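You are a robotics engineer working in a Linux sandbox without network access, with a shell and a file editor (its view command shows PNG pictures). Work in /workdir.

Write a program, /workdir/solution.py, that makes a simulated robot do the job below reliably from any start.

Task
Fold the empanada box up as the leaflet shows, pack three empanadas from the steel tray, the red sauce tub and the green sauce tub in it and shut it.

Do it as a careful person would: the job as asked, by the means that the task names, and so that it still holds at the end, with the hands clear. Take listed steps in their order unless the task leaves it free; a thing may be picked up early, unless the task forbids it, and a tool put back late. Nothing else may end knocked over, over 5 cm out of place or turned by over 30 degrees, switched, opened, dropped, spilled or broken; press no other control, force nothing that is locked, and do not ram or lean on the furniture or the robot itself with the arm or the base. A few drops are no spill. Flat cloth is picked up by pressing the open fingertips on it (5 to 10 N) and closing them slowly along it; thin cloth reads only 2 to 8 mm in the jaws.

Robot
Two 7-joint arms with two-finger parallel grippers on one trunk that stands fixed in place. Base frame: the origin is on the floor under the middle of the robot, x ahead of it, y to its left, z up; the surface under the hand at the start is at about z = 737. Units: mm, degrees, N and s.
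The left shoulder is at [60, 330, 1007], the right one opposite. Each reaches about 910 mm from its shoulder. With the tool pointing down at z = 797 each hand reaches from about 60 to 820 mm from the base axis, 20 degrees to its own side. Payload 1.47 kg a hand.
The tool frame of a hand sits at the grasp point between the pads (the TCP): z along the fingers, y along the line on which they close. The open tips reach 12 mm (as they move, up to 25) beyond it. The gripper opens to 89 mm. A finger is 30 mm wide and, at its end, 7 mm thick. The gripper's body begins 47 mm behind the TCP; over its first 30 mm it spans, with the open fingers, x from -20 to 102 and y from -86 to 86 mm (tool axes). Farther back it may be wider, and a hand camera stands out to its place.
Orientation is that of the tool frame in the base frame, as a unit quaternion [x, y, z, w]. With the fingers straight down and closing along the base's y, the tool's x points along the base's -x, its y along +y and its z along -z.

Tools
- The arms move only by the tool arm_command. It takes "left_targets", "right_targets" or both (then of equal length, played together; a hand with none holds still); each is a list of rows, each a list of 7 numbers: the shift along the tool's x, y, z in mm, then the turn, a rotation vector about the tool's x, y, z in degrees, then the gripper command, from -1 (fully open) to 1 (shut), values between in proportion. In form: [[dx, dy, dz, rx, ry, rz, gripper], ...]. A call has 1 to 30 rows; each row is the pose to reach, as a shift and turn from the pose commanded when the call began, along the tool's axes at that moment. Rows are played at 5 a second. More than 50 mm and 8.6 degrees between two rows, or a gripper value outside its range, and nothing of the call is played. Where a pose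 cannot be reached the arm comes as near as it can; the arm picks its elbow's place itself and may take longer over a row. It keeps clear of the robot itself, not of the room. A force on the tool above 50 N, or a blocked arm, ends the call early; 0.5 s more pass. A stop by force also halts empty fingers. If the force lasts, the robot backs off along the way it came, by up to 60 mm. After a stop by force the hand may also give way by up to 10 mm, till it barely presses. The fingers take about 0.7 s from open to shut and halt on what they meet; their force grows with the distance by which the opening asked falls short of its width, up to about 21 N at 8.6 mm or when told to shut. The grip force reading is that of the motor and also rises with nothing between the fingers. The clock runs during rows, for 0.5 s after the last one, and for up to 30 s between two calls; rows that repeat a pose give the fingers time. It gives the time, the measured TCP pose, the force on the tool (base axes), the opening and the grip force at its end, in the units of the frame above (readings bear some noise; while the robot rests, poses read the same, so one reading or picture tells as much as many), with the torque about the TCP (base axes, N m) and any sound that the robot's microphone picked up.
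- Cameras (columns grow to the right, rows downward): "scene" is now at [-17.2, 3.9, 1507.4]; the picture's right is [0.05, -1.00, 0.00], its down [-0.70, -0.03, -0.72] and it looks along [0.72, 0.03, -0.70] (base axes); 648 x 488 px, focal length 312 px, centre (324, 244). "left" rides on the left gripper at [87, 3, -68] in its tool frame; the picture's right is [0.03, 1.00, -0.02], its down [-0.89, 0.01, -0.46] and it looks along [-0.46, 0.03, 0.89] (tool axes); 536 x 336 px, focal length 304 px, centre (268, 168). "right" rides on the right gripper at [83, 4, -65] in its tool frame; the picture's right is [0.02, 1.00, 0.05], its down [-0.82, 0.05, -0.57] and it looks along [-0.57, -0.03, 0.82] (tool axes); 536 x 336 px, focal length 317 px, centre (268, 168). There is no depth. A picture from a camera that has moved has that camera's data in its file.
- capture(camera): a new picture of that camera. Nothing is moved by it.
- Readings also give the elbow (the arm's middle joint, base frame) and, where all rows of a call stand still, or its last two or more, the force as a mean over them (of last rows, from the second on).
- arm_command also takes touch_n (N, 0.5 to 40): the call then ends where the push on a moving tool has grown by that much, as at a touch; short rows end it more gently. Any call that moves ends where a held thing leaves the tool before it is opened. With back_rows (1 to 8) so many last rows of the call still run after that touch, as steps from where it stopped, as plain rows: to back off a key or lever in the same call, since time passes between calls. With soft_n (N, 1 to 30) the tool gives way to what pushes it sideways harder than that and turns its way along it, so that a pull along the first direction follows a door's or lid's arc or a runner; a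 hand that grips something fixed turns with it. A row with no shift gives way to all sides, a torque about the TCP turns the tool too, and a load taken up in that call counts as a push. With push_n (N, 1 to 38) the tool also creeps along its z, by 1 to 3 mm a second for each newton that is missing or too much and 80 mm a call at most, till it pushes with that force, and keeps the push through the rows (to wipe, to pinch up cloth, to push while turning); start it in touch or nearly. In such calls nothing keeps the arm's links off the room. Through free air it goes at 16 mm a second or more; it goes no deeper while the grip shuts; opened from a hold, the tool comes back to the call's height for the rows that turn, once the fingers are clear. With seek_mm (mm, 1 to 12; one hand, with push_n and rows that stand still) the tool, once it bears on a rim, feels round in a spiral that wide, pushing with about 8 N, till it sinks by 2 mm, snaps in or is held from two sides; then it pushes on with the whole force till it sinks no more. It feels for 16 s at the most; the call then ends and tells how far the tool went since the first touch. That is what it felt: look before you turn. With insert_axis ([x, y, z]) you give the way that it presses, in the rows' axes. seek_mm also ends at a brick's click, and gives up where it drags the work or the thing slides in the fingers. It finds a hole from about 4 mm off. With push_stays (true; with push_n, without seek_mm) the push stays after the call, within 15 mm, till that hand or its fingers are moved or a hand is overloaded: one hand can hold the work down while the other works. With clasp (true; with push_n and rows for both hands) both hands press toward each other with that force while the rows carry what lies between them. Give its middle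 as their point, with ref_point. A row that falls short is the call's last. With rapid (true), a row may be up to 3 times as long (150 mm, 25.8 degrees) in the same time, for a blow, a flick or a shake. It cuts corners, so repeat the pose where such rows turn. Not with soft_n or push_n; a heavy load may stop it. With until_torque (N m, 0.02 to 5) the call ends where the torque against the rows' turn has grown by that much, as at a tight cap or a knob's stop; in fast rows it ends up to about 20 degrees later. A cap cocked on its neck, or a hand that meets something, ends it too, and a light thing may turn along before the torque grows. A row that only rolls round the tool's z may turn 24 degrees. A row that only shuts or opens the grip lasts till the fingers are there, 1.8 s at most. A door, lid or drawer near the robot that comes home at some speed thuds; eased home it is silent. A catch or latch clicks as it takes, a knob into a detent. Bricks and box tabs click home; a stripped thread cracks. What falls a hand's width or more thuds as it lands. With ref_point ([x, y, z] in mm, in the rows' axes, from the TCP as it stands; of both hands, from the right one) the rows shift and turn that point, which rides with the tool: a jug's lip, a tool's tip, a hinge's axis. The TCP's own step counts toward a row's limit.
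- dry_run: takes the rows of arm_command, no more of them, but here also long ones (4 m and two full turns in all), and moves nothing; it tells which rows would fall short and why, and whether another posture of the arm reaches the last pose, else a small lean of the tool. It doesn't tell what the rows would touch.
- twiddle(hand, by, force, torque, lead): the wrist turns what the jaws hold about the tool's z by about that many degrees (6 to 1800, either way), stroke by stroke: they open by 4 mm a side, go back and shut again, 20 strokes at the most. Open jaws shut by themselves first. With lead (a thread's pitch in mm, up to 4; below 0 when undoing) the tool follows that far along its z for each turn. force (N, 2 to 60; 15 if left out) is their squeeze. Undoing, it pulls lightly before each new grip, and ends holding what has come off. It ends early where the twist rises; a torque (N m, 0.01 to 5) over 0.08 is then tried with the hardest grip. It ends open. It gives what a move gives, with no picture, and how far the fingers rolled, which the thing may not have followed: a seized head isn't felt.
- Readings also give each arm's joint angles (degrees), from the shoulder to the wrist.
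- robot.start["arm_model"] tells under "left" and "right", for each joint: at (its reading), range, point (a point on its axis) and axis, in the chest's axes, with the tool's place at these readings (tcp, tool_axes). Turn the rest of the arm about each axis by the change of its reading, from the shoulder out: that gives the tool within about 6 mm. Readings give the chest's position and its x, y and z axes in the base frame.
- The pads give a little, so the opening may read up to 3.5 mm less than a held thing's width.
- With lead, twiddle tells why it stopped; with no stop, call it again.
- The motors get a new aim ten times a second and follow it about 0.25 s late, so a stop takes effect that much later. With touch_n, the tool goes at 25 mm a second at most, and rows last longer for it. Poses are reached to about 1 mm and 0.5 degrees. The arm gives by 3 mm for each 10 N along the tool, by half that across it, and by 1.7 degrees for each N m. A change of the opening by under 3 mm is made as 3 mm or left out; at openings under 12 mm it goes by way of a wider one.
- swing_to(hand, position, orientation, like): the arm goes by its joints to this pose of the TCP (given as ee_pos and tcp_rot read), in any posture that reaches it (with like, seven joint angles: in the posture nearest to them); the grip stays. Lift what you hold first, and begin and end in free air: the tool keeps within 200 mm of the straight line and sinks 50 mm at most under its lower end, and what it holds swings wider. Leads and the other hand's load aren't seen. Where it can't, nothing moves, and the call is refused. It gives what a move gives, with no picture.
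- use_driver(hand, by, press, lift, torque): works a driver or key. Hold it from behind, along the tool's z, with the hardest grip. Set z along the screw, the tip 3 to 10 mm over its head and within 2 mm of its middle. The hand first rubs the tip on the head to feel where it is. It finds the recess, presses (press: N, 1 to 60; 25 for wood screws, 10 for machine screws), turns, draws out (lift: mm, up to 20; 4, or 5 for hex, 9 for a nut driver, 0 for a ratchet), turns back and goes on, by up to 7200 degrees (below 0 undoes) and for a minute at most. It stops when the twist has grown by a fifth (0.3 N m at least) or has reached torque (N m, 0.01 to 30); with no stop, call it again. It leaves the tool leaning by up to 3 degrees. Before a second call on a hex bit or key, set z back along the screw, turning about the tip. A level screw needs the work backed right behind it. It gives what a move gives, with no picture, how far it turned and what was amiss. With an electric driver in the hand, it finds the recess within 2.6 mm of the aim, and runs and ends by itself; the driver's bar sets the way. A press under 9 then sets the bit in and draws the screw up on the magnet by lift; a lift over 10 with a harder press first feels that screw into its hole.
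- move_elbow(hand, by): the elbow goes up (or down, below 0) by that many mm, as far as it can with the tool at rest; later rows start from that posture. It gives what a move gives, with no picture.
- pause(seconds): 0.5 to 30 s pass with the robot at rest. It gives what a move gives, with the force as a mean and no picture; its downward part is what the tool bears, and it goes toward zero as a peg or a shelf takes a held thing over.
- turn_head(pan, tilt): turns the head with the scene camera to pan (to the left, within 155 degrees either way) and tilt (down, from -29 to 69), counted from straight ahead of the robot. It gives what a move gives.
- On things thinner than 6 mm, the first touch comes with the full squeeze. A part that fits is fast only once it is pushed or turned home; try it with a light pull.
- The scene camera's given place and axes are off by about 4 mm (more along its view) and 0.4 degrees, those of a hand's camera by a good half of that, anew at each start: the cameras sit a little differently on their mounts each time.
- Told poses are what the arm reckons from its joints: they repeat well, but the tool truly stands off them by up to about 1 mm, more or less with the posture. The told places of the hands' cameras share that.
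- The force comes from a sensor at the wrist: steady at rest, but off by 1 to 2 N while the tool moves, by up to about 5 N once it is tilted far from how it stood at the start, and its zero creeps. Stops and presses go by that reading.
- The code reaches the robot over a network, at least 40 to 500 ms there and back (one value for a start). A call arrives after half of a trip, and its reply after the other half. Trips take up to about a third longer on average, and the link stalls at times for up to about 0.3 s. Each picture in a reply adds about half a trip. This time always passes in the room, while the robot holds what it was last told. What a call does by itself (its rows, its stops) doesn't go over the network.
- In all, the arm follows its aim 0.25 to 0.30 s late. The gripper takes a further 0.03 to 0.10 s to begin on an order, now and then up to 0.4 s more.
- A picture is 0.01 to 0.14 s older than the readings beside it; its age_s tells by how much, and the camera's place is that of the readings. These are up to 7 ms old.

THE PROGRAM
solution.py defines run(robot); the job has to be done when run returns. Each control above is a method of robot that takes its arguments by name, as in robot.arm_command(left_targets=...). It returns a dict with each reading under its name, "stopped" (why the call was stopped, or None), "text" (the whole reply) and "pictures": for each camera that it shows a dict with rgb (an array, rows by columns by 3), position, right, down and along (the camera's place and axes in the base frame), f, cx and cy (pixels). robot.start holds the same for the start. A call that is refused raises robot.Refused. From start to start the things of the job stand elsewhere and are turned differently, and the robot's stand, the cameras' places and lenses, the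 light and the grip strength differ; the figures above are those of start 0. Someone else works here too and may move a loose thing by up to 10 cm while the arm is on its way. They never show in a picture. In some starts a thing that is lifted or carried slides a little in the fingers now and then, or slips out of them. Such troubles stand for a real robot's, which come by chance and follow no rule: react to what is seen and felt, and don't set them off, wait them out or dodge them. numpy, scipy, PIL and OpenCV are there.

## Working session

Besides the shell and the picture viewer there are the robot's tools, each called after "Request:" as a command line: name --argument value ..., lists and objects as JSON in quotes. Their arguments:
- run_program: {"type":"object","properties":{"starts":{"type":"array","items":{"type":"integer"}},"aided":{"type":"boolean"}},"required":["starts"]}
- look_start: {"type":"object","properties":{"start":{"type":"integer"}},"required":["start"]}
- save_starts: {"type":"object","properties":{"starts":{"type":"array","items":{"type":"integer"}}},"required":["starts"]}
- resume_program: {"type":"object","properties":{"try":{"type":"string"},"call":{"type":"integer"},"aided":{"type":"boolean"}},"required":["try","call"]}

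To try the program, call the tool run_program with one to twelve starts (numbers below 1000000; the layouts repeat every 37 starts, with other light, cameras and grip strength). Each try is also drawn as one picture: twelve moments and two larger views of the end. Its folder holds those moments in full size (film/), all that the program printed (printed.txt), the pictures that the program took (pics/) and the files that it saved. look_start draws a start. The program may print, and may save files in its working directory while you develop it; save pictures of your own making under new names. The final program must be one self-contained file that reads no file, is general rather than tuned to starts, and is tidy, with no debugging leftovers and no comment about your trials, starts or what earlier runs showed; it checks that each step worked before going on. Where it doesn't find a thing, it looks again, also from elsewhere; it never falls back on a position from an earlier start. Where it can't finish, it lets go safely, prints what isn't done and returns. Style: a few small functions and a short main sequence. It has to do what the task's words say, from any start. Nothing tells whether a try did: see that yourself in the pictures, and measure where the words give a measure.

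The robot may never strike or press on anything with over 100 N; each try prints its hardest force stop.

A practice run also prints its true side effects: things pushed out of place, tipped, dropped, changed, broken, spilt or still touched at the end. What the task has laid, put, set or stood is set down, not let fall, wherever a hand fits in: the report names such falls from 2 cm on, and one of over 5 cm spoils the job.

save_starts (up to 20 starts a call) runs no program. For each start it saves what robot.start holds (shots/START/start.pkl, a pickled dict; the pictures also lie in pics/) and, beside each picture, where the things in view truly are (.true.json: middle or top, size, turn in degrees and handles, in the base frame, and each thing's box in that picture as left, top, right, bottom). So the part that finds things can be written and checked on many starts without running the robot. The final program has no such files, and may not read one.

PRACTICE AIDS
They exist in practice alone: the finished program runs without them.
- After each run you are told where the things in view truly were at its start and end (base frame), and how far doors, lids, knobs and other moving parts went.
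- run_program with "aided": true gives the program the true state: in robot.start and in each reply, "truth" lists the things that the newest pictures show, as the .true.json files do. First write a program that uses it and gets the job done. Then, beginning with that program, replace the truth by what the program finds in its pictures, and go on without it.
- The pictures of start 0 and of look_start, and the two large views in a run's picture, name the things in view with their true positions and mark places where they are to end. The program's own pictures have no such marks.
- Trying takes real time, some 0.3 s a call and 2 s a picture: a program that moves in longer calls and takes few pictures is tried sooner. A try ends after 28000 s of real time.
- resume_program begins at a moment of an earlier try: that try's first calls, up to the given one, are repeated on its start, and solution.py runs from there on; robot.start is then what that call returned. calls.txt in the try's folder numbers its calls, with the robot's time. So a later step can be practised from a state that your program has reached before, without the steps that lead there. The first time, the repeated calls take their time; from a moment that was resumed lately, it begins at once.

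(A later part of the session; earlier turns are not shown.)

```bash
cd /workdir && cat src/c_find.py
```

```text
# ---------------------------------------------------------------- finding things by their colour

class Map:
    """A picture redrawn from straight above: columns along the base's x, rows along its y."""

    def __init__(self, view, middle, reach, step, white=1.0):
        self.corner, self.step = middle - vec(reach, reach, 0), step
        cells = np.stack(np.meshgrid(*[np.arange(2 * reach // step)] * 2), -1)
        self.points = self.world(cells)
        pixels = view.project(self.points)
        self.valid = (abs(pixels - view.centre) < view.centre - 1).all(-1)
        red, green, blue = cv2.split((pick(cv2.GaussianBlur(view.rgb, (0, 0), 0.7), pixels) + 8) / white)
        self.light = green * self.valid
        self.yellow, self.red = np.log((red + green) / 2 / blue) * self.valid, np.log(red / green) * self.valid

    def world(self, cells):
        return self.corner + np.insert(np.asarray(cells, float), 2, 0, axis=-1) * self.step

    def cover(self, polygons):
        mask = np.zeros(self.light.shape, np.uint8)
        for corners in polygons:
            cv2.fillPoly(mask, [np.round((corners - self.corner)[:, :2] / self.step).astype(np.int32)], 1)
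        return mask

    def match(self, evidence, polygons):
        """The frame in which these polygons, and not their surroundings, cover most of the evidence."""
        size = int(np.linalg.norm(np.vstack(polygons), axis=1).max() / self.step) + 6
        tries = []
        for yaw in range(-90, 90, 3):
            inside = np.zeros((2 * size + 1,) * 2, np.float32)
            for corners in polygons:
                cv2.fillPoly(inside, [np.round(corners @ rot(Z, yaw)[:2].T / self.step + size).astype(np.int32)], 1)
            around = grow(inside, 20 // self.step) - inside
            score = cv2.filter2D(evidence, -1, inside / inside.sum() - around / around.sum())
            _, best, _, cell = cv2.minMaxLoc(score)
            tries.append((best, yaw, cell))
        best, yaw, cell = max(tries)
        return Frame(self.world(cell), yaw) if best > 0.35 else None


def grow(mask, radius):
    return cv2.dilate(mask, cv2.getStructuringElement(cv2.MORPH_ELLIPSE, (2 * radius + 1,) * 2))


def outline(box):
    return [panel[2] for panel in box.panels().values()]


def find_blank(view):
    """The flat blank, grey on the yellow wood, or None."""
    plan = Map(view, vec(500, 250, TABLE), 650, 5)
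    usual = np.median(plan.light[100:-100, 100:-100])
    bright = plan.light > 0.7 * usual
    grey, wood = np.percentile(plan.yellow[70:-70, 70:-70][bright[70:-70, 70:-70]], (15, 80))
    evidence = np.clip(2 * (wood - plan.yellow) / (wood - grey) - 0.5, 0, 1) * bright
    frame = plan.match(evidence, outline(Box((0, 0, 0), 0)))
    if frame:
        boxes = [Box(frame.origin, frame.yaw, scale) for scale in (0.94, 1, 1.06)]
        scores = [fit(box, [view], dict(PLACE, **SIZE), (30, 25, 20, 15, 10, 6, 4)) for box in boxes]
        return boxes[np.argmax(scores)] if max(scores) > 0.6 else None


def card_colour(view, box):
    """What white looks like to a camera; taken in the shade, where the picture is not burnt out."""
    plan = Map(view, box.origin, 100, 4)
    points = plan.points.reshape(-1, 3)
    colours = pick(view.rgb, view.project(points[view.shows(points)])[None])[0]
    return np.median(colours[colours.sum(1) <= np.percentile(colours.sum(1), 15)], 0) + 8


def find_table_edge(view, box):
    """A frame on the near edge of the table top, with x pointing onto the table."""
    x, y = np.meshgrid(np.arange(150, 520), np.arange(-250, 500, 6))
    tries = []
    for yaw in np.arange(-25, 25, 0.2):
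        points = np.stack([x - y * sind(yaw), y * cosd(yaw), np.full(x.shape, box.origin[2])], -1)
        light = pick(view.lab[..., 0], view.project(points))
        rise = np.sqrt(np.maximum(light[:, 6:] - light[:, :-6] - 2, 0))
        score = (rise * light[:, 6:] ** 2).mean(0) * (x[0, 3:-3] > PLATFORM + 15)
        tries.append((score.max(), x[0, 3 + score.argmax()], yaw))
    _, x, yaw = max(tries)
    return Frame((x, 0, box.origin[2]), yaw)


def find_tray(view, box, table, white):
    """The tray's frame, with x along it: the patch on the table that is neither wood nor box."""
    plan = Map(view, table.world(vec(230, -100, 8)), 480, 3, white)
    depth = table.local(plan.points)[..., 0]
    clear = (depth > 0) & (depth < 520) & (plan.cover(outline(box)) == 0)
    wood = np.percentile(plan.yellow[clear & plan.valid], 70)
    other = np.clip(3 * abs(plan.yellow / wood - 1) - 1, 0, 1) * clear
    return plan.match(other, [TRAY_CORNERS * 0.92])


class Item(Frame):
    """An empanada, with y toward its crimped rim, or a tub; the origin is under its middle."""

    def __init__(self, kind, origin, yaw, length, width):
        super().__init__(origin, yaw)
        self.kind, self.length, self.width = kind, length, width

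    def rim(self):
        turn = np.arange(0, 360, 10)
        x, y = cosd(turn), sind(turn)
        if self.kind == 'empanada':
            y = np.where(y > 0, 1.8, 0.2) * y - 0.8
        return self.world(np.column_stack([x * self.length / 2, y * self.width / 2, 0 * x]))


def blobs(plan, mask, core):
    """Outlines of the mask's patches, parted where they touch; core is their least half width."""
    seeds = cv2.distanceTransform(mask.astype(np.uint8), cv2.DIST_L2, 5) * plan.step > core
    labels = cv2.distanceTransformWithLabels((~seeds).astype(np.uint8), cv2.DIST_L2, 5)[1]
    for label in np.unique(labels[seeds]):
        patch = (mask & (labels == label)).astype(np.uint8)
        yield max(cv2.findContours(patch, cv2.RETR_EXTERNAL, cv2.CHAIN_APPROX_NONE)[0], key=len)[:, 0]


def half_moons(plan, mask):
    for cells in blobs(plan, mask, 15):
        m = cv2.moments(cells)
        frame = Frame(plan.world((m['m10'] / m['m00'], m['m01'] / m['m00'])) - 8 * Z,
                      heading((m['mu20'] - m['mu02'], 2 * m['mu11'])) / 2)
        rim = frame.local(plan.world(cells) - 8 * Z)
        (length, width, _), middle = np.ptp(rim, axis=0), (rim.min(0) + rim.max(0)) / 2
        flipped = rim[abs(rim[:, 0] - middle[0]) > 0.43 * length, 1].mean() > 0
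        if 75 < length < 130 and 40 < width < 75 and m['m00'] > 0.65 * length * width:
            yield Item('empanada', frame.world(middle + (1.3 if flipped else -1.3) * Y), frame.yaw + 180 * flipped, length, width - 1.3)


def find_empanadas(view, floor, white):
    plan = Map(view, floor + 8 * Z, 330, 1, white)
    golden = (plan.yellow + plan.red) * (plan.red > 0) * (plan.red < 0.7)
    return max((list(half_moons(plan, golden > level)) for level in (0.42, 0.55, 0.32, 0.7)), key=len)


def find_tubs(view, floor, white):
    """Tubs show from above as a disc of colour in a white ring."""
    plan = Map(view, floor + TUB_HEIGHT * Z, 330, 1, white)
    for kind, mask in (('red tub', plan.red > 0.5), ('green tub', (plan.red < -0.12) & (plan.yellow > 0.2))):
        for cells in blobs(plan, mask, 10):
            cell, radius = cv2.minEnclosingCircle(cells)
            ring = (cell + 1.22 * (cells - cell))[None]
            pale = (abs(pick(plan.red, ring)) < 0.2) & (pick(plan.light, ring) > 0.4)
            if radius < 22 and cv2.contourArea(cells) > 2.3 * radius ** 2 and pale.mean() > 0.7:
                size = (2 * radius + 1) / 0.68
                yield Item(kind, plan.world(cell) - TUB_HEIGHT * Z, 0, size, size)


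# ---------------------------------------------------------------- looking

def look_for_blank(rig):
    """The blank and the head camera's picture of it."""
    for hand in rig.hands:
        hand.park()
    for pan, tilt in ((14, 52), (30, 48), (-5, 56)):
        rig.robot.turn_head(pan=pan, tilt=tilt)
        view = rig.view('scene')
        box = find_blank(view)
        if box:
            return box, view
    raise Failed('the blank was not found')


def measure_blank(rig):
    """Measures the blank from several sides, which also shows how the cameras sit on their mounts."""
    for _ in range(3):
        box, scene = look_for_blank(rig)
        views = [scene]
        for hand, spots in ((rig.right, ((-60, 340, 0), (-100, 230, -50), (-100, 230, 50))),
                            (rig.left, ((130, 360, 0), (60, 300, -70), (0, 260, 70)))):
            for y, distance, turn in spots:
                with suppress(Failed):
                    hand.hover(box.world(y * Y), distance, turn)
                views.append(rig.view(hand.side))
            rig.right.park()
        corner = tip(0, -HALF_FINGER)
        rig.left.travel(box.pose(vec(0, box.D, 30), upright(-Y, 20, Y), 0, corner), TABLE + 120)
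        rig.left.touch_down(55)
        box.origin = scene.locate(scene.project(box.origin), (rig.left.p + rig.left.R @ corner)[2] - CARD)
        fit(box, [scene], dict(PLACE, **SIZE))
        if fit(box, views, dict(PLACE, **SIZE), mounts=list(rig.error.values())) > 0.85:
            rig.white = {view.name: card_colour(view, box) for view in (scene, views[1], views[4])}
            return box, scene
        for error in rig.error.values():
            error[:] = 0
    raise Failed('the pictures of the blank did not agree')


def survey(rig, hand, box, y=0.0, distance=310, creases=()):
    """Finds the box again from above its point at y; the named creases may stand at any angle."""
    with suppress(Failed):
        hand.hover(box.world(vec(20, y, 0)), distance)
    views = [rig.view(hand.side), rig.view('scene')]
    fit(box, views, PLACE, (25, 18, 12, 8, 5))
    for name in creases:
        swing(box, views, name)
    bent = {name: 6 if name in creases else 3 for name, angle in box.angle.items()
            if angle and name not in LINKED['front']}
    return fit(box, views, dict(PLACE, **bent))
```

```bash
cd /workdir && cat src/d_fold.py
```

```text
# ---------------------------------------------------------------- moving and holding the box

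def drag_flat(rig, box, *goals):
    """Slides the flat blank through the goal frames under one fingertip of each hand."""
    for hand, y, away in ((rig.left, box.D + box.H, Y), (rig.right, -box.D / 2 - box.H / 2, -Y)):
        hand.travel(box.pose(vec(0, y, 12), upright(-away, 20, away), 0, tip(0, -HALF_FINGER)), box.origin[2] + 90)
        hand.touch_down(20)
    places = [np.r_[box.origin, box.yaw]] * 4
    for goal in goals:
        way = np.r_[goal.origin, goal.yaw] - places[-1]
        places += list(places[-1] + np.linspace(0, way, 2 + int(max(np.linalg.norm(way[:3]) / 6, abs(way[3]) / 1.2)))[1:])
    rig.slide(*[[Frame(place[:3], place[3]).pose(box.local(hand.p), box.axes.T @ hand.R, 0, 0 * Z) for place in places]
                for hand in rig.hands], 7)
    box.origin, box.yaw = goals[-1].origin.copy(), goals[-1].yaw
    for hand in rig.hands:
        hand.shift(8 * Z, step=4)


def clear_of_tray(table, tray, box, ahead):
    """How far along the table's edge the box must stay, if it reaches this far ahead of its middle."""
    rim = table.local(tray.world(np.linspace(TRAY_CORNERS, np.roll(TRAY_CORNERS, 1, 0), 30).reshape(-1, 3)))
    return rim[rim[:, 0] < box.W + 2 * box.H + 20, 1].max(initial=-300) + ahead + 20


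def bring_to_edge(rig, box, table, tray):
    """Lays the blank along the table's edge, so that a finger can get under its near side."""
    def spare_reach(y):
        """The left wrist must keep off its shoulder, the right one near enough to its own."""
        left, right = table.world([(box.H - 20, y + 220, 210), (box.H - 20 + box.W / 2, y - box.D / 2, 285)])
        return min(np.linalg.norm(left - SHOULDER['left']) - 280, 705 - np.linalg.norm(right - SHOULDER['right']))

    along = max(clear_of_tray(table, tray, box, box.D / 2 + 2 * box.H + 7), max(range(120, 400, 10), key=spare_reach))
    room = table.world(vec(0, along - 60, 0))[0] - PLATFORM
    overhang = np.clip(room - 30, 14, 22)
    goal = Frame(table.world(vec(box.W / 2 + box.H - overhang, along, 0)), table.yaw)
    for _ in range(5):
        x, y, _ = table.local(box.origin)
        hook = -table.local(box.world(vec(-box.W / 2 - box.H, 30 - box.D / 2, 0)))[0]
        if abs(hook - overhang) < 6 and abs(box.yaw - table.yaw) < 3.5 and -15 < y - along < 30:
            return
        if y < along - 15:
            drag_flat(rig, box, Frame(table.world(vec(x, along, 0)), box.yaw), goal)
        else:
            drag_flat(rig, box, Frame(goal.world((y - along) * Y), goal.yaw), goal)
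        survey(rig, rig.right, box, -40)
    raise Failed("the blank did not come to the table's edge")


def pin(hand, box):
    """Holds the blank down by its base with the shut fingers."""
    hand.travel(box.pose(vec(10, box.D / 2 - 40, 12), upright(X, 15, Y)), box.origin[2] + 100)
    hand.touch_down(20)
    hand.press(30)
    for _ in range(4):
        force = hand.read('wrist_force')
        if np.linalg.norm(force[:2]) < 4 and force[2] > 22:
            break
        hand.press(30, 0.55 * force * vec(1, 1, 0))


def side_hold(box, side):
    """Where and how the left hand grips a side wall."""
    return vec(side * box.W / 2, 30, box.H - 27), upright(-Y, 45, Y)


def front_hold(box):
    """Where and how the right hand grips the rolled front wall."""
    return vec(0, 2.5 - box.D / 2, 14), upright(X)


def hold_side(left, box, side):
    if left.holds != f'{SIDES[side]} side':
        if left.holds:
            left.release()
        left.travel(box.pose(*side_hold(box, side), 50, tip()), box.origin[2] + 115)
        left.pinch(f'{SIDES[side]} side')


def hold_front(right, box):
    if not right.holds:
        right.travel(box.pose(*front_hold(box), 40, tip()), box.origin[2] + 115)
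        right.pinch('front wall', 8)


def tip_back(left, box, side, start, end):
    """Tips the blank, held by a side wall, about the lid's crease."""
    hold_side(left, box, side)
    left.move(*[box.pitched(-angle, box.D / 2 + box.H).pose(*side_hold(box, side))
                for angle in np.linspace(start, end, 11)])


# ---------------------------------------------------------------- the leaflet's steps

def fold_near_side(rig, box, overbend):
    """The left hand pins the base; one pad of the right hand lifts the overhanging side and lays it over."""
    right, R, gap = rig.right, rot(X, 20) @ upright(Y, 18, -X), 70
    pin(rig.left, box)
    survey(rig, right, box, -90)

    def pad(angle, off=0):
        along, inward = rot(Y, angle) @ -X, rot(Y, angle) @ Z
        p = along * (box.H - 3) + 12 * (R[:, 2] if R[:, 2] @ inward < 0 else -along)
        return box.pose(vec(-box.W / 2, 30 - box.D / 2, 0) + p + off, R, gap, tip(gap, 0, -gap / 2))

    start = max(box.angle['near side'] - 30, 0)
    right.travel(pad(start, vec(-10, 0, 25)), box.origin[2] + 120)
    right.shift(-25 * Z, step=8)
    right.move(pad(start), step=3)
    right.move(*[pad(angle) for angle in np.r_[start:40:3, np.linspace(max(start, 40), overbend, 15)]])
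    right.dwell()
    right.move(*[pad(angle) for angle in np.linspace(overbend, 55, 12)])
    right.shift(80 * Z)
    rig.left.shift(30 * Z, step=10)


def roll_panel(hand, frame, crease, axis, spot, R, start, overbend):
    """Pinches a panel at a spot, rolls it about its crease, waits for the crease to set and lets go."""
    def holding(angle, gap=0.0):
        return frame.pose(crease + rot(axis, angle) @ spot, rot(axis, angle) @ R, gap, tip())

    hand.move(holding(start, hand.gap), step=15)
    hand.pinch('panel')
    hand.move(*[holding(angle) for angle in np.linspace(start, overbend, 30)])
    hand.dwell()
    hand.move(*[holding(angle) for angle in np.linspace(overbend, 0.62 * overbend, 12)])
    hand.release()


def approach(hand, frame, crease, axis, spot, R, start, height):
    """Brings the open jaws in line with a panel, just short of it."""
    turn = rot(axis, start)
    hand.travel(frame.pose(crease + turn @ (spot - 60 * R[:, 2]), turn @ R, 56), height)


def fold_far_side(rig, box, overbend):
    """With the blank tipped up, the right hand takes the far side by its front ear and rolls it over."""
    hinge = (box.pitched(-21, box.D / 2 + box.H), vec(box.W / 2, 0, 1), -Y,
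             vec(box.H - 16, -box.D / 2 - 25, 0), upright(X, 90, -Y), box.angle['far side'])
    approach(rig.right, *hinge, box.origin[2] + 190)
    tip_back(rig.left, box, -1, 0, 21)
    roll_panel(rig.right, *hinge, overbend + 4)
    tip_back(rig.left, box, -1, 21, 0)


def fold_ear(rig, box, overbend, side, end):
    """One finger sweeps the ear inward while the other backs the side wall."""
    if end < 0:
        hold_side(rig.left, box, side)
    else:
        hold_front(rig.right, box)
    hand, corner = rig.right if end < 0 else rig.left, vec(side * box.W / 2, end * (box.D / 2 - CARD), 28)

    def finger(angle, wide=0):
        inward = 44 * sind(angle) + 1 - wide
        gap = max(inward + 2, 13)
        return box.pose(corner + vec(-side * inward, end * 44 * cosd(angle), 0), upright(-end * Y, 35, end * Y), gap,
                        tip(gap, HALF_FINGER, side * end * gap / 2))

    hand.travel(finger(-45, 35), box.origin[2] + 130)
    hand.move(*[finger(angle) for angle in np.linspace(45, overbend, 14)], step=9)
    hand.dwell()
    hand.move(*[finger(angle) for angle in np.linspace(overbend, 60, 8)])
    hand.shift(70 * Z, step=20)


def raise_front(rig, box):
    """Gets the back of a finger under the front wall, stands it up and tips its inner part over the ears."""
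    right, H, r = rig.right, box.H, 2 * box.H - 12

    def pusher(y, z, lean=25, gap=H - 6):
        return box.pose(vec(0, y - box.D / 2, z), upright(X, lean, -Y), gap, tip(gap, 0, -gap / 2 - 7))

    right.travel(pusher(-2 * H - 15, 56, 45, 0), box.origin[2] + 160)
    tip_back(rig.left, box, 1, 0, 15)
    right.move(pusher(-2 * H + 24, 56, 45, 0), step=10)
    tip_back(rig.left, box, 1, 15, 0)
    way = [pusher(-r * cosd(a), r * sind(a), np.interp(a, (50, 90), (45, 25)), np.interp(a, (50, 90), (0, H - 6)))
           for a in range(42, 91, 6)]
    right.move(*way, *[pusher(3 + (H - 9) * cosd(a), H + 2 + (H - 18) * sind(a)) for a in range(90, -1, -15)], step=8)


def roll_front(rig, box, _):
    """Rolls the front wall over the ears and pinches its foot home."""
    right, H = rig.right, box.H

    def closer(angle, off=0):
        """One pad backs the front wall, the other draws the inner wall in."""
        r, lean = H - np.interp(angle, (0, 60), (15, 10)), np.interp(angle, (0, 60), (25, 0))
        gap = (5 + r * cosd(angle)) / cosd(lean)
        return box.pose(vec(0, 4 + r * cosd(angle) - box.D / 2, H + 3 - r * sind(angle)) + off,
                        upright(X, lean, -Y), gap, tip(gap, 0, -gap / 2))

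    def foot(gap, lean=0):
        return box.pose(vec(0, -1 - box.D / 2, 7), upright(X, lean, -Y), gap, tip(gap, 0, max(gap, 7) / 2))

    if box.angle['front'] < 30:
        raise_front(rig, box)
    else:
        hold_side(rig.left, box, 1)
        right.travel(closer(0, vec(0, -50, 20)), box.origin[2] + 150)
    right.move(*[closer(angle) for angle in range(10, 61, 10)], foot(24), foot(14), step=8)
    right.move(foot(0), foot(0), foot(0), foot(0, 5), foot(0), turn=2)
    right.pinch('front wall', 8.5)
    right.dwell()
    right.release()


def seat_tabs(rig, box):
    """Presses on the rolled wall until both tabs have clicked into their slots."""
    right = rig.right
    for x, force in ((0, 10), (-50, 18), (50, 18), (0, 30)):
        right.travel(box.pose(vec(x, 3.5 - box.D / 2, box.H + 16), upright(X, 15, -X)), box.origin[2] + 110)
        right.touch_down(22)
        right.press(force)
        right.shift(40 * Z, step=10)
        if right.clicks + rig.left.clicks >= 2:
            return rig.left.release()
    raise Failed('the tabs did not click home')


def raise_back(rig, box, _):
    """Tips the box forward, gets a finger under the lid and pushes the back wall upright."""
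    left, H, length = rig.left, box.H, box.D + 2 * box.H - 13

    def pusher(y, z):
        return box.pose(vec(0, box.D / 2 + y, z), upright(X, 45, Y), 0, tip(0, 0, 7))

    tipped = [box.pitched(angle, -box.D / 2).pose(*front_hold(box)) for angle in np.linspace(0, 25, 11)]
    way = [pusher(r * cosd(a), r * sind(a)) for a in np.arange(19, 80, 5)
           for r in [length - np.interp(a, (45, 80), (18, 50))]] + [pusher(20, 2 * H), pusher(-3, H - 8)]
    left.travel(pusher(length + 25, length * sind(18)), box.origin[2] + 260)
    hold_front(rig.right, box)
    rig.right.move(*tipped)
    left.move(way[0], step=10)
    rig.right.move(*tipped[::-1])
    left.move(*way, step=12)
    left.dwell()
    left.move(*way[:1:-1], step=15)
    left.shift(box.axes @ vec(0, 50, 0))
    box.angle['lid'] = 15.0


def lid_frame(box):
    """Origin on the lid's crease, y along the lid, z out of its inner face."""
    return Frame(box.panels()['lid'][1], box.yaw, box.angle['back'] + box.angle['lid'])


def fold_wing(rig, box, overbend, side):
    """Takes a wing by its front end and rolls it over onto the lid."""
    hinge = (lid_frame(box), vec(side * (box.W / 2 - 4), box.D - 42, 0), -side * Y, side * (box.H - 20) * X,
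             rot(Z, 30 * (side < 0)) @ upright(X, 90, Y), box.angle[f'{SIDES[side]} wing'])
    hold_front(rig.right, box)
    approach(rig.left, *hinge, box.origin[2] + 300)
    roll_panel(rig.left, *hinge, overbend + 5)


def fold_flap(rig, box, overbend):
    """Takes the flap by its edge and folds it in; it must stay springy, to hold the lid shut."""
    hinge = lid_frame(box), (box.D - 7) * Y, X, (box.H - 30) * Y, upright(X, 90, Y), box.angle['flap']
    hold_front(rig.right, box)
    approach(rig.left, *hinge, box.origin[2] + 300)
    roll_panel(rig.left, *hinge, overbend + 3)


def fold(rig, box, name, aim, action, *args):
    """Bends a crease past its aim, so that it springs back to it, and looks whether it has."""
    on_lid = name in ('back', 'flap') or 'wing' in name
    hand, y, distance = ((rig.left, box.D, 440) if on_lid else (rig.left, 60, 340) if 'back' in name
                         else (rig.right, -70, 310))
    overbend = aim / SET
    for slack in (6, 8, 10, 15):
        with rig.attempt():
            action(rig, box, overbend, *args)
            box.bend(name, aim)
        survey(rig, hand, box, y, distance, (name, 'flap') if 'wing' in name else (name,))
        if box.angle[name] > aim - slack:
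            return
        if box.angle[name] > 0.8 * aim:
            overbend = min(overbend * aim / box.angle[name], 160)
    raise Failed(f'the {name} did not stay folded')


def fold_box(rig, box):
    fold(rig, box, 'near side', 90, fold_near_side)
    fold(rig, box, 'far side', 85, fold_far_side)
    for side in (-1, 1):
        fold(rig, box, f'{SIDES[side]} front ear', 87, fold_ear, side, -1)
    fold(rig, box, 'front', 88, roll_front)
    seat_tabs(rig, box)
    for side in (1, -1):
        fold(rig, box, f'{SIDES[side]} back ear', 90, fold_ear, side, 1)
    fold(rig, box, 'back', 30, raise_back)
    for side in (1, -1):
        fold(rig, box, f'{SIDES[side]} wing', 90, fold_wing, side)
    fold(rig, box, 'flap', 55, fold_flap)
```

```bash
cd /workdir && cat src/e_pack.py; cat dev/full.py dev/exp.py dev/mk.sh dev/res.py dev/dbg.py
```

```text
# ---------------------------------------------------------------- packing

def bring_to_tray(rig, box, table, tray):
    """Draws the box toward the tray by its front wall, into easy reach of the right hand."""
    rig.left.park()
    hold_front(rig.right, box)
    along = max(clear_of_tray(table, tray, box, box.D / 2 + 30), table.local(vec(420, 90, 0))[1])
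    box.origin = box.origin + min(along - table.local(box.origin)[1], 0) * table.axes @ Y
    rig.right.move(box.pose(*front_hold(box)), step=10)
    rig.right.release()


def food_under(rig, spot, distance):
    """The empanadas and tubs that the right hand's camera sees from above a spot."""
    with suppress(Failed):
        rig.right.hover(spot, distance)
    view, white = rig.view('right'), rig.white['right']
    return [*find_empanadas(view, spot, white), *find_tubs(view, spot, white)]


def is_packed(box, item):
    return (abs(box.local(item.origin)[:2]) < vec(box.W, box.D) / 2 - 15).all()


def distance(a, b):
    return np.linalg.norm(a.origin[:2] - b.origin[:2])


def finger_room(item, others, tray):
    """The free way beyond an item's two gripping faces, toward its -y and its +y."""
    rims = [other.rim() for other in others if distance(other, item) > 25]
    if item.kind == 'empanada':
        rims += list(tray.world(0.8 * np.linspace(TRAY_CORNERS, np.roll(TRAY_CORNERS, 1, 0), 30)))
    x, y, _ = item.local(np.vstack([np.empty((0, 3)), *rims])).T
    return [max((way * y)[(abs(x) < 19) & (way * y > 0)].min(initial=80) - item.width / 2, 0) for way in (-1, 1)]


def choose(rig, box, tray, kind):
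    """Finds the unpacked item of a kind that is easiest to grip, and the room beside it."""
    middle = tray.origin * vec(1, 1, 0) + (box.origin[2] + 4) * Z
    for offset in ((0, 0), (0, 150), (130, 0), (-130, 0), (0, -150)):
        items = [item for item in food_under(rig, middle + vec(*offset, 0), 350) if not is_packed(box, item)]
        wanted = [item for item in items if item.kind == kind]
        if wanted:
            rough = max(wanted, key=lambda item: sum(finger_room(item, items, tray)))
            close = [item for item in food_under(rig, rough.origin, 220) if not is_packed(box, item)]
            others = close + [item for item in items if all(distance(item, seen) > 25 for seen in close)]
            for item in close:
                if item.kind == kind and distance(item, rough) < 25:
                    return item, others
    raise Failed(f'no {kind} was found')


def berth(box, item, packed):
    """Where an item is to lie: empanadas along the sides and the front, tubs in the room between them."""
    w, d, r = box.W / 2, box.D / 2, item.width / 2
    if item.kind == 'empanada':
        x, y = w - 16 - r, d - 8 - item.length / 2
        spots = [Frame(box.world(p), box.yaw + yaw) for p, yaw in
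                 ((vec(x, y, CARD), 90), (vec(-x, y, CARD), -90), (vec(0, 21 + r - d, CARD), 0))]
        return max(spots, key=lambda spot: min([60] + [distance(spot, other) for other in packed]))
    spots = box.world([(x, y, CARD) for x in np.linspace(r + 30 - w, w - r - 30, 25)
                       for y in np.linspace(r + 18 - d, d - r - 7, 35)])
    free = np.min([[-cv2.pointPolygonTest(other.rim()[:, :2].astype(np.float32), spot[:2], True) - r + 3
                    for spot in spots] for other in packed], 0)
    if item.kind != FOOD[-1]:
        apart = np.linalg.norm(spots[:, None] - spots, axis=2) - 2 * r
        free = np.minimum(free, np.minimum(apart, free).max(1))
    return Frame(spots[free.argmax()], box.yaw + 90)


def take(right, item, R, room):
    """Grips an item gently across its y; an empanada is first eased away from its neighbour."""
    tight = 1 if room[1] < room[0] else -1

    def jaws(near, far, z):
        """Pads this far beyond the item's tight and roomy faces, tips this high."""
        return item.pose(vec(0, tight * (near - far) / 2, z), R, item.width + near + far)

    way = [jaws(6, 6, 40), jaws(6, 6, 15)]
    draw = 0
    if item.kind == 'empanada':
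        draw = max(min(18 - min(room), max(room) - 19), 0)
        first = np.clip((min(room) - 7) / 2, 0, 4)
        way = [jaws(first, draw + 4, z) for z in (40, 16)]
        if min(room) < 18:
            way += [jaws(-3 - draw, draw + 4, 13), jaws(10 - draw, draw + 4, 13)]
        way += [jaws(3.5 - draw, draw + 4, z) for z in (13, 3)]
    right.travel(way[0], item.origin[2] + 100)
    if right.move(*way[1:], step=4, touch_n=3):
        raise Failed(f'a finger did not get down beside the {item.kind}')
    squeeze = 4 if item.kind == 'empanada' else 8
    right.move((right.p, right.R, item.width - squeeze), (right.p, right.R, item.width - squeeze))
    for _ in range(3):
        if right.read('grip_force') > 2.5 and right.opening() > right.gap + 1:
            right.holds = item.kind
            right.shift(35 * Z, step=9)
            return Frame(item.world(-tight * draw * Y), item.yaw)
        right.shift(0, right.gap - 3)
    raise Failed(f'the {item.kind} was not between the fingers')


def put(right, box, item, held, grip, goal):
    """Sets the held item down; an empanada rim first, so that the knuckles lean away from the wall."""
    lean = -15 if item.kind == 'empanada' else 0
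    p, R, gap = goal.pitched(lean, item.width / 2).pose(*grip, right.gap, 0 * Z)
    right.travel((p + 36 * Z, R, gap), box.origin[2] + box.H + 10 + grip[0][2])
    right.touch_down(42, 2)
    right.release(6, 60)


def pack(rig, box, tray):
    """Brings over what the box still lacks, looking into it after each item."""
    for _ in range(len(FOOD) + 7):
        survey(rig, rig.right, box, 15, 330)
        packed = [item for item in food_under(rig, box.world(vec(20, 15, CARD)), 328) if is_packed(box, item)]
        kinds = [item.kind for item in packed]
        lacking = [kind for kind in FOOD if kinds.count(kind) < FOOD.count(kind)]
        if not lacking:
            return
        with rig.attempt():
            item, others = choose(rig, box, tray, lacking[0])
            goal = berth(box, item, packed)
            ways = []
            for item.yaw in [item.yaw] if item.kind == 'empanada' else range(0, 360, 15):
                room = finger_room(item, others, tray)
                for R in (upright(X), upright(-X)):
                    roll = max(abs(rig.right.wrist_roll(*frame.pose(0, R)[:2])) for frame in (item, goal))
                    ways.append((min(*room, 25) - roll / 20, item.yaw, R, room))
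            _, item.yaw, R, room = max(ways, key=lambda way: way[0])
            held = take(rig.right, item, R, room)
            put(rig.right, box, item, held, (held.local(rig.right.p - 35 * Z), R), goal)
    raise Failed(f'the box still lacks: {", ".join(sorted(set(lacking)))}')


# ---------------------------------------------------------------- shutting

def span(box, front, back):
    """The waypoint that puts the two fingertips on two points of the box's middle plane."""
    line = back - front
    return box.pose((front + back) / 2, upright(X, heading(line[1:]), -Y), np.linalg.norm(line))


def shut_lid(rig, box):
    """The left hand stands the back wall up and lowers the lid; the right hand tucks the flap in."""
    left, right = rig.hands
    hinge, lid, flap = vec(0, box.D / 2 + 1, box.H + 3), box.D - 6, box.H - 6

    def on_lid(angle, far):
        return hinge + rot(X, angle) @ Z * far

    def straddle(angle, back=0.0):
        """One finger on the back wall, the other on the lid."""
        low = np.interp(angle, (36, 90), (14, 24))
        far = np.sqrt(80 ** 2 - (low * sind(angle)) ** 2) - low * cosd(angle)
        return span(box, on_lid(angle, far) + back * Y, hinge - low * Z + back * Y)

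    def cup(height, inset):
        """One finger holds the lid's edge at this height over the walls, the other bends the flap."""
        angle = np.degrees(np.arccos(height / lid))
        edge = on_lid(angle, lid)
        down = np.sqrt(max((flap - 14) ** 2 - (edge[1] + box.D / 2 - inset) ** 2, 0))
        return span(box, vec(0, inset - box.D / 2, max(edge[2] - down, box.H + 11)), on_lid(angle, lid - 28))

    right.travel(box.pose(vec(0, -box.D / 2 - 2, box.H - 12), upright(X, 55, -Y), 0, tip(0, 0, -7)), box.origin[2] + 150)
    left.travel(straddle(36, box.D + 40), box.origin[2] + 320)
    left.move(straddle(36), step=14)
    left.move(*[straddle(angle) for angle in np.linspace(36, 72, 13)])
    right.shift(box.axes @ vec(0, -50, 0))
    right.travel(cup(flap + 35, -22), box.origin[2] + box.H + 130)
    right.move(*[cup(*at) for at in ((flap + 12, -14), (flap + 12, -8), (flap + 12, 2), (flap + 12, 16), (flap, 15),
                                     (flap - 15, 11), (15, 6), (10, -15), (-1, -15))], step=5, turn=4)
    right.dwell()
    right.shift(50 * Z, step=8)
    left.release(0)
    box.angle.update(back=88.0, lid=92.0, flap=88.0)


def main(robot,rig):
    for hand in rig.hands: hand.unwind()
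    box,scene=measure_blank(rig); robot.ref=box
    table=find_table_edge(scene,box); tray=find_tray(scene,box,table,rig.white['scene'])
    log('box %.1f %.1f %.1f z%.1f'%(box.W,box.D,box.H,box.origin[2]),'table',table.origin[0],round(table.yaw,1),'tray',fm(tray.origin),tray.yaw)
    WORLD.update(table=(table.origin,table.yaw),tray=(tray.origin,tray.yaw))
    bring_to_edge(rig,box,table,tray)
    fold_box(rig,box)
    bring_to_tray(rig,box,table,tray)
    pack(rig,box,tray)
    shut_lid(rig,box)
    survey(rig,rig.right,box,0,330,('lid',))
NAMES={'left side':'near side','right side':'far side','left front ear':'near front ear','right front ear':'far front ear','left back ear':'near back ear','right back ear':'far back ear','front wall':'front','wall top':'top','inner wall':'inner','back wall':'back','lid':'lid','left lid wing':'near wing','right lid wing':'far wing','lid flap':'flap'}
def short(n): return ''.join(w[0] for w in n.split()) if ' ' in n else n
import pickle,copy,traceback,builtins
def print(*a): log('PRINT',*a)
CHEAT=True; WORLD={}
_survey=survey
def survey(rig,hand,box,*a,**k):
    r=rig.robot; before=copy.deepcopy(box.__dict__); r.truth={}; n0=r.__dict__.get('n',0)
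    try: q=_survey(rig,hand,box,*a,**k)
    finally:
        with open('surveys.pkl','ab') as f: pickle.dump(dict(n0=n0,n=r.n,before=before,after=copy.deepcopy(box.__dict__),args=a,world=WORLD,error=rig.error,white=rig.white,truth=r.truth,holds=[(h.holds,h.gap,h.lens,h.squint) for h in rig.hands]),f)
    o='%.0f #%d survey q%.2f'%(r.t,r.n,q or 0); T={NAMES[n]:t['now'] for n,t in r.truth.items() if n in NAMES}
    if 'box' in r.truth:
        p,yaw=r.true_frame(); d=box.local(p); o+=' at(%d,%d,%.0f) err(%.1f,%.1f,%.1f)'%(*p[:2],yaw,*d[:2],yaw-box.yaw)+(' TILT%s'%r.truth['box']['tilt'] if r.truth['box']['tilt'] else '')
        if CHEAT and np.linalg.norm(d[:2])>4: box.origin[:2]=p[:2]; box.yaw=yaw; o+=' CHEAT'
    for n,v in box.angle.items():
        t=T.get(n)
        if (len(a)>2 and n in a[2][:1]) or (t is not None and (abs(t-v)>4 or abs(t-r.seen.get(n+'.',0))>3)):
            o+=' %s=%.0f/%s'%(short(n),v,'?' if t is None else round(t))
            if t is not None: r.seen[n+'.']=t
            if CHEAT and t is not None and abs(t-v)>8: box.angle[n]=t; o+='CHEAT'
    log(o); return q
_take=take
def take(right,item,R,room):
    r=right.robot; t=min(r.items,key=lambda i:np.linalg.norm(i['centre']-item.origin)) if r.items else None
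    log('#%d take'%r.n,item.kind,'room',fm(room),t and 'err '+fm(item.local(t['centre'])[:2])+' w%.1f'%(item.width-t['size'][1]))
    x=_take(right,item,R,room); log('   grip %.1f/%.1f %.1fN'%(right.gap,right.opening(),right.read('grip_force'))); return x
_pinch=Hand.pinch
def pinch(s,*a):
    try: _pinch(s,*a)
    finally: s.robot.__dict__.setdefault('pinches',[]).append(round(s.opening(),1))
Hand.pinch=pinch
def run(robot):
    robot=Spy(robot); rig=None
    if not all(k in (robot.start.get('pictures') or {}) for k in SHOULDER):
        robot.start=dict(robot.pause(seconds=.5)); robot.start['pictures']={k:robot.capture(camera=k)['pictures'][k] for k in SHOULDER}
    try: rig=Rig(robot); main(robot,rig)
    except Exception as e:
        log('#%d FAIL'%robot.n,' > '.join('%s:%d'%(f.name,f.lineno) for f in traceback.extract_tb(e.__traceback__)[1:]),repr(e)[:260])
        for h in rig.hands: log(h.side,h.p.round(),'J',h.read('joint angles').round(),'F',h.read('wrist_force')); robot.capture(camera=h.side)
        robot.look('end')
    log('pinches',robot.__dict__.get('pinches'))
def trace(robot,k=4):
    """moves in short calls and looks after each"""
    robot.verbose=True; _m=Hand.move
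    def move(s,*w,step=40.,turn=8.,**o):
        if o or not robot.verbose: return _m(s,*w,step=step,turn=turn,**o)
        todo=list(s.steps(w,step,turn))
        for i in range(0,len(todo),k): _m(s,*todo[i:i+k],step=50,turn=8.5); robot.look()
    Hand.move=move
#!/bin/bash
# build an experiment: sources + debug + stdin
cd /workdir; cat src/[a-y]_*.py dev/dbg.py dev/exp.py - > solution.py; python3 -m py_compile solution.py
# usage: res.py RUN CALL < body ; builds solution.py that restores the state of that survey
import sys,pickle,subprocess,numpy as np,textwrap,re
exec(open('/workdir/dev/off.py').read())
run,call=sys.argv[1],int(sys.argv[2]); S=[]
with open(f'/workdir/runs/{run}/surveys.pkl','rb') as f:
    while True:
        try: S.append(pickle.load(f))
        except EOFError: break
s=[x for x in S if x['n']<=call][-1]; s.pop('truth'); s.pop('args')
code=f'''
def main(robot,rig):
    s=pickle.loads({pickle.dumps(s)!r})
    box=Box((0,0,0),0); box.__dict__.update(s['after']); rig.error.update(s['error']); rig.white=s['white']; robot.ref=box; robot.n=robot.__dict__.get('n',0)+{call}
    for h,(a,b,c,d) in zip(rig.hands,s['holds']): h.holds,h.gap,h.lens,h.squint=a,b,c,d
    left,right=rig.hands; WORLD.update(s.get('world',{{}})); table,tray=[Frame(*WORLD[k]) if k in WORLD else None for k in('table','tray')]
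'''+textwrap.indent(sys.stdin.read(),'    ')
subprocess.run('/workdir/dev/mk.sh',input=code,text=True)

# ======== development only
np.set_printoptions(precision=1,suppress=True,linewidth=200)
def log(*a):
    with open('log.txt','a') as f: f.write(' '.join(map(str,a))+'\n')
def fm(v): return ','.join('%.1f'%x for x in np.ravel(v))
class Spy:
    def __init__(s,robot):
        s.r=robot; s.start=robot.start; s.Refused=robot.Refused; s.truth={}; s.seen={}; s.verbose=False; s.ref=Frame((0,0,0),0); s.t=0; s.items=[]
        s.take(robot.start)
    def take(s,r):
        s.t=r.get('t',s.t)
        its=[t for t in r.get('truth') or [] if t['name'] in('empanada','sauce tub')]
        if its: s.items=its
        for t in r.get('truth') or []:
            s.truth[t['name'].replace('empanada box','').strip() or 'box']=t
    def news(s):
        o=[]
        for n,t in sorted(s.truth.items()):
            x=None
            if 'now' in t: x='%s=%d'%(''.join(w[0] for w in n.split()),round(t['now'])); s.seen.setdefault(n,x.split('=')[0]+'=0')
            if n=='box': x='box(%d,%d,%d)y%.0f t%s'%(*t['centre'],t['yaw'],t['tilt'])
            if x and s.seen.get(n)!=x: o.append(x); s.seen[n]=x
        return ' '.join(o)
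    def note(s,*a): log('%.0f'%s.t,*a,s.news())
    def __getattr__(s,name):
        f=getattr(s.r,name)
        def g(**kw):
            r=f(**kw); s.take(r); s.n=s.__dict__.get('n',0)+1
            if name=='capture':
                import pickle
                with open('caps.pkl','ab') as fh: pickle.dump((s.n,s.__dict__.get('tag',''),{**s.__dict__.get('last',s.start),**r}),fh)
            if 'left_ee_pos' in r: s.last=r
            extra={k:v for k,v in r.items() if not k.startswith(('left','right','chest','head','stop')) and k not in('t','text','truth','pictures','taken')}
            st=r.get('stopped') or ''
            for w in ('click','thud','crack'):
                if w in r.get('text',''): i=r['text'].index(w); log('SOUND',r['text'][max(0,i-30):i+30].replace('\n','|'))
            if 'as much as was asked' in st: st='TOUCH'
            if name=='arm_command' and (s.verbose or extra or st not in('','TOUCH')):
                for h in('left','right'):
                    if h+'_targets' in kw:
                        F=np.array(r[h+'_wrist_force'])@s.ref.axes
                        s.note('#%d'%s.n,h[0],fm(s.ref.local(r[h+'_ee_pos'])),'F',fm(F),'g%.0f'%r[h+'_finger_gap'],st[:110],extra or '')
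            elif extra and name not in('dry_run','capture'): s.note(name,extra)
            return r
        return g
    def look(s,tag=''):
        s.capture(camera='scene'); x=s.news()
        if x or tag: log('%.0f #%d look'%(s.t,s.n),tag,x)
    def true_frame(s):
        t=s.truth['box']; yaw=t['yaw']
        return vec(*t['centre'][:2],t['foot_top_z'][0]),yaw
```

```bash
cd /workdir && cat dev/ed.py dev/dry.py dev/last.sh dev/pics.sh dev/mont.py dev/off.py; ls runs | tail -12; ls runs/056_start5 | head -20; grep -v "survey.*)$" runs/056_start5/log.txt | cut -c1-220 | tail -30
```

```text
import glob
def rep(a,b):
    hits=[f for f in glob.glob('/workdir/src/*.py') if a in open(f).read()]
    assert len(hits)==1,(hits,a)
    s=open(hits[0]).read(); assert s.count(a)==1,(s.count(a),a)
    open(hits[0],'w').write(s.replace(a,b))
def func(name,new):
    """replace a top-level def or a method"""
    import re
    for f in glob.glob('/workdir/src/*.py'):
        s=open(f).read(); m=re.search(r'^( *)def %s\('%name,s,re.M)
        if m:
            ind=len(m[1]); e=re.search(r'\n\n* {0,%d}\S'%ind,s[m.start():])
            end=m.start()+e.start() if e else len(s.rstrip('\n'))
            open(f,'w').write(s[:m.start()]+new.strip('\n')+s[end:]); return
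    raise KeyError(name)
import pickle,re,glob,collections
o=pickle.load(open(sorted(glob.glob('/workdir/runs/*/dry.pkl'))[-1],'rb'))
xs,ys,yaws=[sorted({k[i] for k in o}) for i in range(3)]; ops=list(dict.fromkeys(k[3:] for k in o)); why=collections.Counter()
def c(t):
    t,n=t
    if 'every' in t: return '.'
    w=re.search(r'row \d+: ([^;]*);',t); w=w[1] if w else t; why[w]+=1
    return 'S' if 'stretch' in w else 'J' if 'joint' in w else 'C'
print('x\\y',ys,'yaw',yaws)
for op in ops:
    print('%-8s %3d'%op,' | '.join('%d: '%x+' '.join(''.join(c(o[(x,y,a)+op]) for a in yaws) for y in ys) for x in xs))
print(why)
#!/bin/bash
for d in $(ls -d /workdir/runs/*/ | sort -V | tail -${1:-1}); do echo $d; cat $d/log.txt; done
#!/bin/bash
cd /workdir; d=$(ls -d runs/*/ | sort -V | tail -1)
python3 dev/mont.py pics/a.png ${1:-3} ${2:-0.8} 0 $(ls $d/pics/*.png | grep -v 000_ | grep "${3:-.}")
import sys
from PIL import Image, ImageDraw
# usage: mont.py out cols scale rot files...
out,cols,sc,rot=sys.argv[1],int(sys.argv[2]),float(sys.argv[3]),int(sys.argv[4]); fs=sys.argv[5:]
ims=[Image.open(f).convert('RGB').rotate(rot,expand=True) for f in fs]
ims=[i.resize((int(i.width*sc),int(i.height*sc)),Image.LANCZOS) for i in ims]
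w=max(i.width for i in ims);h=max(i.height for i in ims)
W=Image.new('RGB',(w*cols,h*((len(ims)+cols-1)//cols)))
for k,i in enumerate(ims):
    d=ImageDraw.Draw(i); d.rectangle((0,0,150,12),fill=(0,0,0)); d.text((2,0),fs[k].split('/')[-1],fill=(255,255,0))
    W.paste(i,(w*(k%cols),h*(k//cols)))
W.save(out)
# offline helpers
import glob,pickle,sys,time
for f in sorted(glob.glob('/workdir/src/[a-y]_*.py')): exec(compile(open(f).read(),f,'exec'))
np.set_printoptions(precision=1,suppress=True,linewidth=220)
def caps(run):
    o=[]
    with open(f'/workdir/runs/{run}/caps.pkl','rb') as f:
        while True:
            try: o.append(pickle.load(f))
            except EOFError: return o
def tru(r): return {t['name'].replace('empanada box','').strip() or 'box':t for t in r.get('truth') or []}
def montage(ims,cols,out='/workdir/pics/a.png',scale=1):
    h=max(i.shape[0] for i in ims); w=max(i.shape[1] for i in ims)
    ims=[np.pad(i if i.ndim==3 else np.dstack([i]*3),((0,h-i.shape[0]),(0,w-i.shape[1]),(0,0))) for i in ims]
    while len(ims)%cols: ims.append(ims[0]*0)
    m=np.vstack([np.hstack(ims[i:i+cols]) for i in range(0,len(ims),cols)])[...,::-1].astype('u1')
    cv2.imwrite(out,cv2.resize(m,None,fx=scale,fy=scale,interpolation=cv2.INTER_AREA))
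def view_of(r,err):
    k=list(r['pictures'])[0]; p=r['pictures'][k]
    if 'left_ee_pos' not in r:
        r=dict(r)
        for h in SHOULDER:
            q,R=SHOULDER[h]*vec(1,1.8,1)+vec(260,0,110),upright(X)
            if h==k: side=unit(np.cross(Z,p['right'])*-1); side=unit(np.cross(Z,p['right'])); R=upright(side,20,-side); q=p['position']-R@vec(85,2,-67)
            r.update({h+'_ee_pos':q,h+'_tcp_rot':Rotation.from_matrix(R).as_quat(),h+'_finger_gap':89,h+'_elbow':SHOULDER[h]*vec(-1,1.31,1.25)})
    return View(p,k,err[k],dict(left=r,right=r))
def views_of(C,err): return [view_of(r,err) for n,t,r in C]
def errs(): return {k:np.zeros(6) for k in('scene','left','right')}
def draw(box,v,z=2,crop=True):
    im=cv2.resize(v.rgb,None,fx=z,fy=z,interpolation=cv2.INTER_CUBIC).clip(0,255).astype('u1'); e=Edges(box,v); P=box.panels()
    at=v.project(e.points(P)); f,a,w=e.search(P,2); m=abs(((at-f)*a).sum(1))
    for p,s,ww,mm in zip(at,e.seen,w,m):
        if s: cv2.circle(im,tuple(int(x) for x in (p*z-.5)*16),int(16*1.3),(0,160,0) if ww>.4 and mm<1.5 else (255,0,0),-1,cv2.LINE_AA,4)
    if crop and v.name=='scene':
        c=(at.mean(0)*z).astype(int); x0=max(0,c[0]-int(134*z)); y0=max(0,c[1]-int(84*z)); im=im[y0:y0+int(168*z),x0:x0+int(268*z)]
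    return im
051_start5
051_start8
052_start5
053_start5
054_start5
055_start8
056_start0
056_start5
056_start8
057_start0
058_start0
059_start0
calls.txt
caps.pkl
film
film.png
log.txt
pics
printed.txt
solution.py
surveys.pkl
box 231.0 175.7 48.6 z732.9 table 291.0 11.6 tray 497.4,8.3,740.9 -39
190 #101 survey q0.81 at(363,383,9) err(1.1,0.3,0.0) ns=86/88 nfe=0/-13CHEAT nbe=0/-13CHEAT
238 #120 survey q0.95 at(362,383,9) err(0.7,0.1,0.1) fs=83/83
264 #131 survey q0.93 at(363,383,9) err(0.7,0.3,-0.0) nfe=93/87
300 #147 survey q0.92 at(362,383,9) err(1.0,-0.4,0.0) nfe=94/87 fs=86/90 ffe=93/87
342 #164 survey q0.95 at(360,385,9) err(0.7,0.2,0.1) front=89/90 top=92/79CHEAT inner=92/100CHEAT
SOUND an, tilt: [13.9, 52.0]|heard: click, click
351 #168 r -6.0,-82.7,78.3 F -2.2,-2.3,11.1 g0  {'heard': 'click, click'} box(360,385,734)y9 t0 fw=90 iw=92 lfe=90 ls=90 rbe=-2 rfe=90 rlw=1 rs=90 wt=87
388 #185 survey q0.95 at(360,385,8) err(-0.2,-0.3,-0.4) top=79/88CHEAT inner=100/93 fbe=86/89
418 #196 survey q0.90 at(360,385,8) err(0.3,-0.6,-0.3) inner=100/93 nbe=87/89
464 #212 survey q0.90 at(361,386,8) err(0.9,-0.6,0.2) inner=100/93 back=35/37 lid=8/6
501 #227 survey q0.94 at(360,386,8) err(0.2,-0.7,0.1) inner=100/93 back=33/33 flap=-27/-26 fw=82/?
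540 #242 survey q0.93 at(360,386,8) err(0.2,-0.4,0.1) inner=100/93 back=29/28 fw=81/?
576 #255 survey q0.85 at(360,386,8) err(-0.2,-0.8,0.1) inner=100/93 back=24/22 flap=-13/-28CHEAT fw=84/84
PRINT Trying again: the left hand could not go on: it fell short.
591 #264 survey q0.91 at(361,385,8) err(1.1,-0.6,0.2) inner=100/92CHEAT nw=-3/?
632 #281 survey q0.92 at(360,386,8) err(0.5,-0.8,0.2) TILT1 nw=88/89
PRINT Trying again: the left hand could not go on: it fell short.
644 #289 survey q0.85 at(360,386,8) err(0.8,-0.2,0.1) flap=-29/-28
PRINT Trying again: the left hand could not go on: it fell short.
662 #301 survey q0.97 at(360,386,8) err(0.4,0.1,0.1) flap=-29/?
PRINT Trying again: the left hand could not go on: it fell short.
677 #312 survey q0.86 at(360,386,8) err(0.7,-0.3,0.2) flap=-29/-28
PRINT Trying again: the left hand could not go on: it fell short.
694 #324 survey q0.97 at(361,388,7) err(0.9,0.0,-0.3) back=19/19 flap=-29/?
#324 FAIL main:1289 > fold_box:999 > fold:984 Failed('the flap did not stay folded')
left [ 309.  528. 1075.] J [-160.   67.  148.  143.  -44.   81.   40.] F [0.1 1.  0. ]
right [371. 302. 841.] J [-98. -66. 134.  46.  42.  80.  42.] F [-0.1  1.  -0.2]
694 #327 look end bw=19 box(361,388,734)y7 t0 iw=93 lbe=89 llw=89 l=4 lf=-28 rbe=89 rlw=84 rs=91 wt=86
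pinches [2.1, 2.1, 2.1, 6.5, 6.5, 2.1, 2.1, 2.1, 6.5, 2.1, 6.5, 6.5, 6.5]
```

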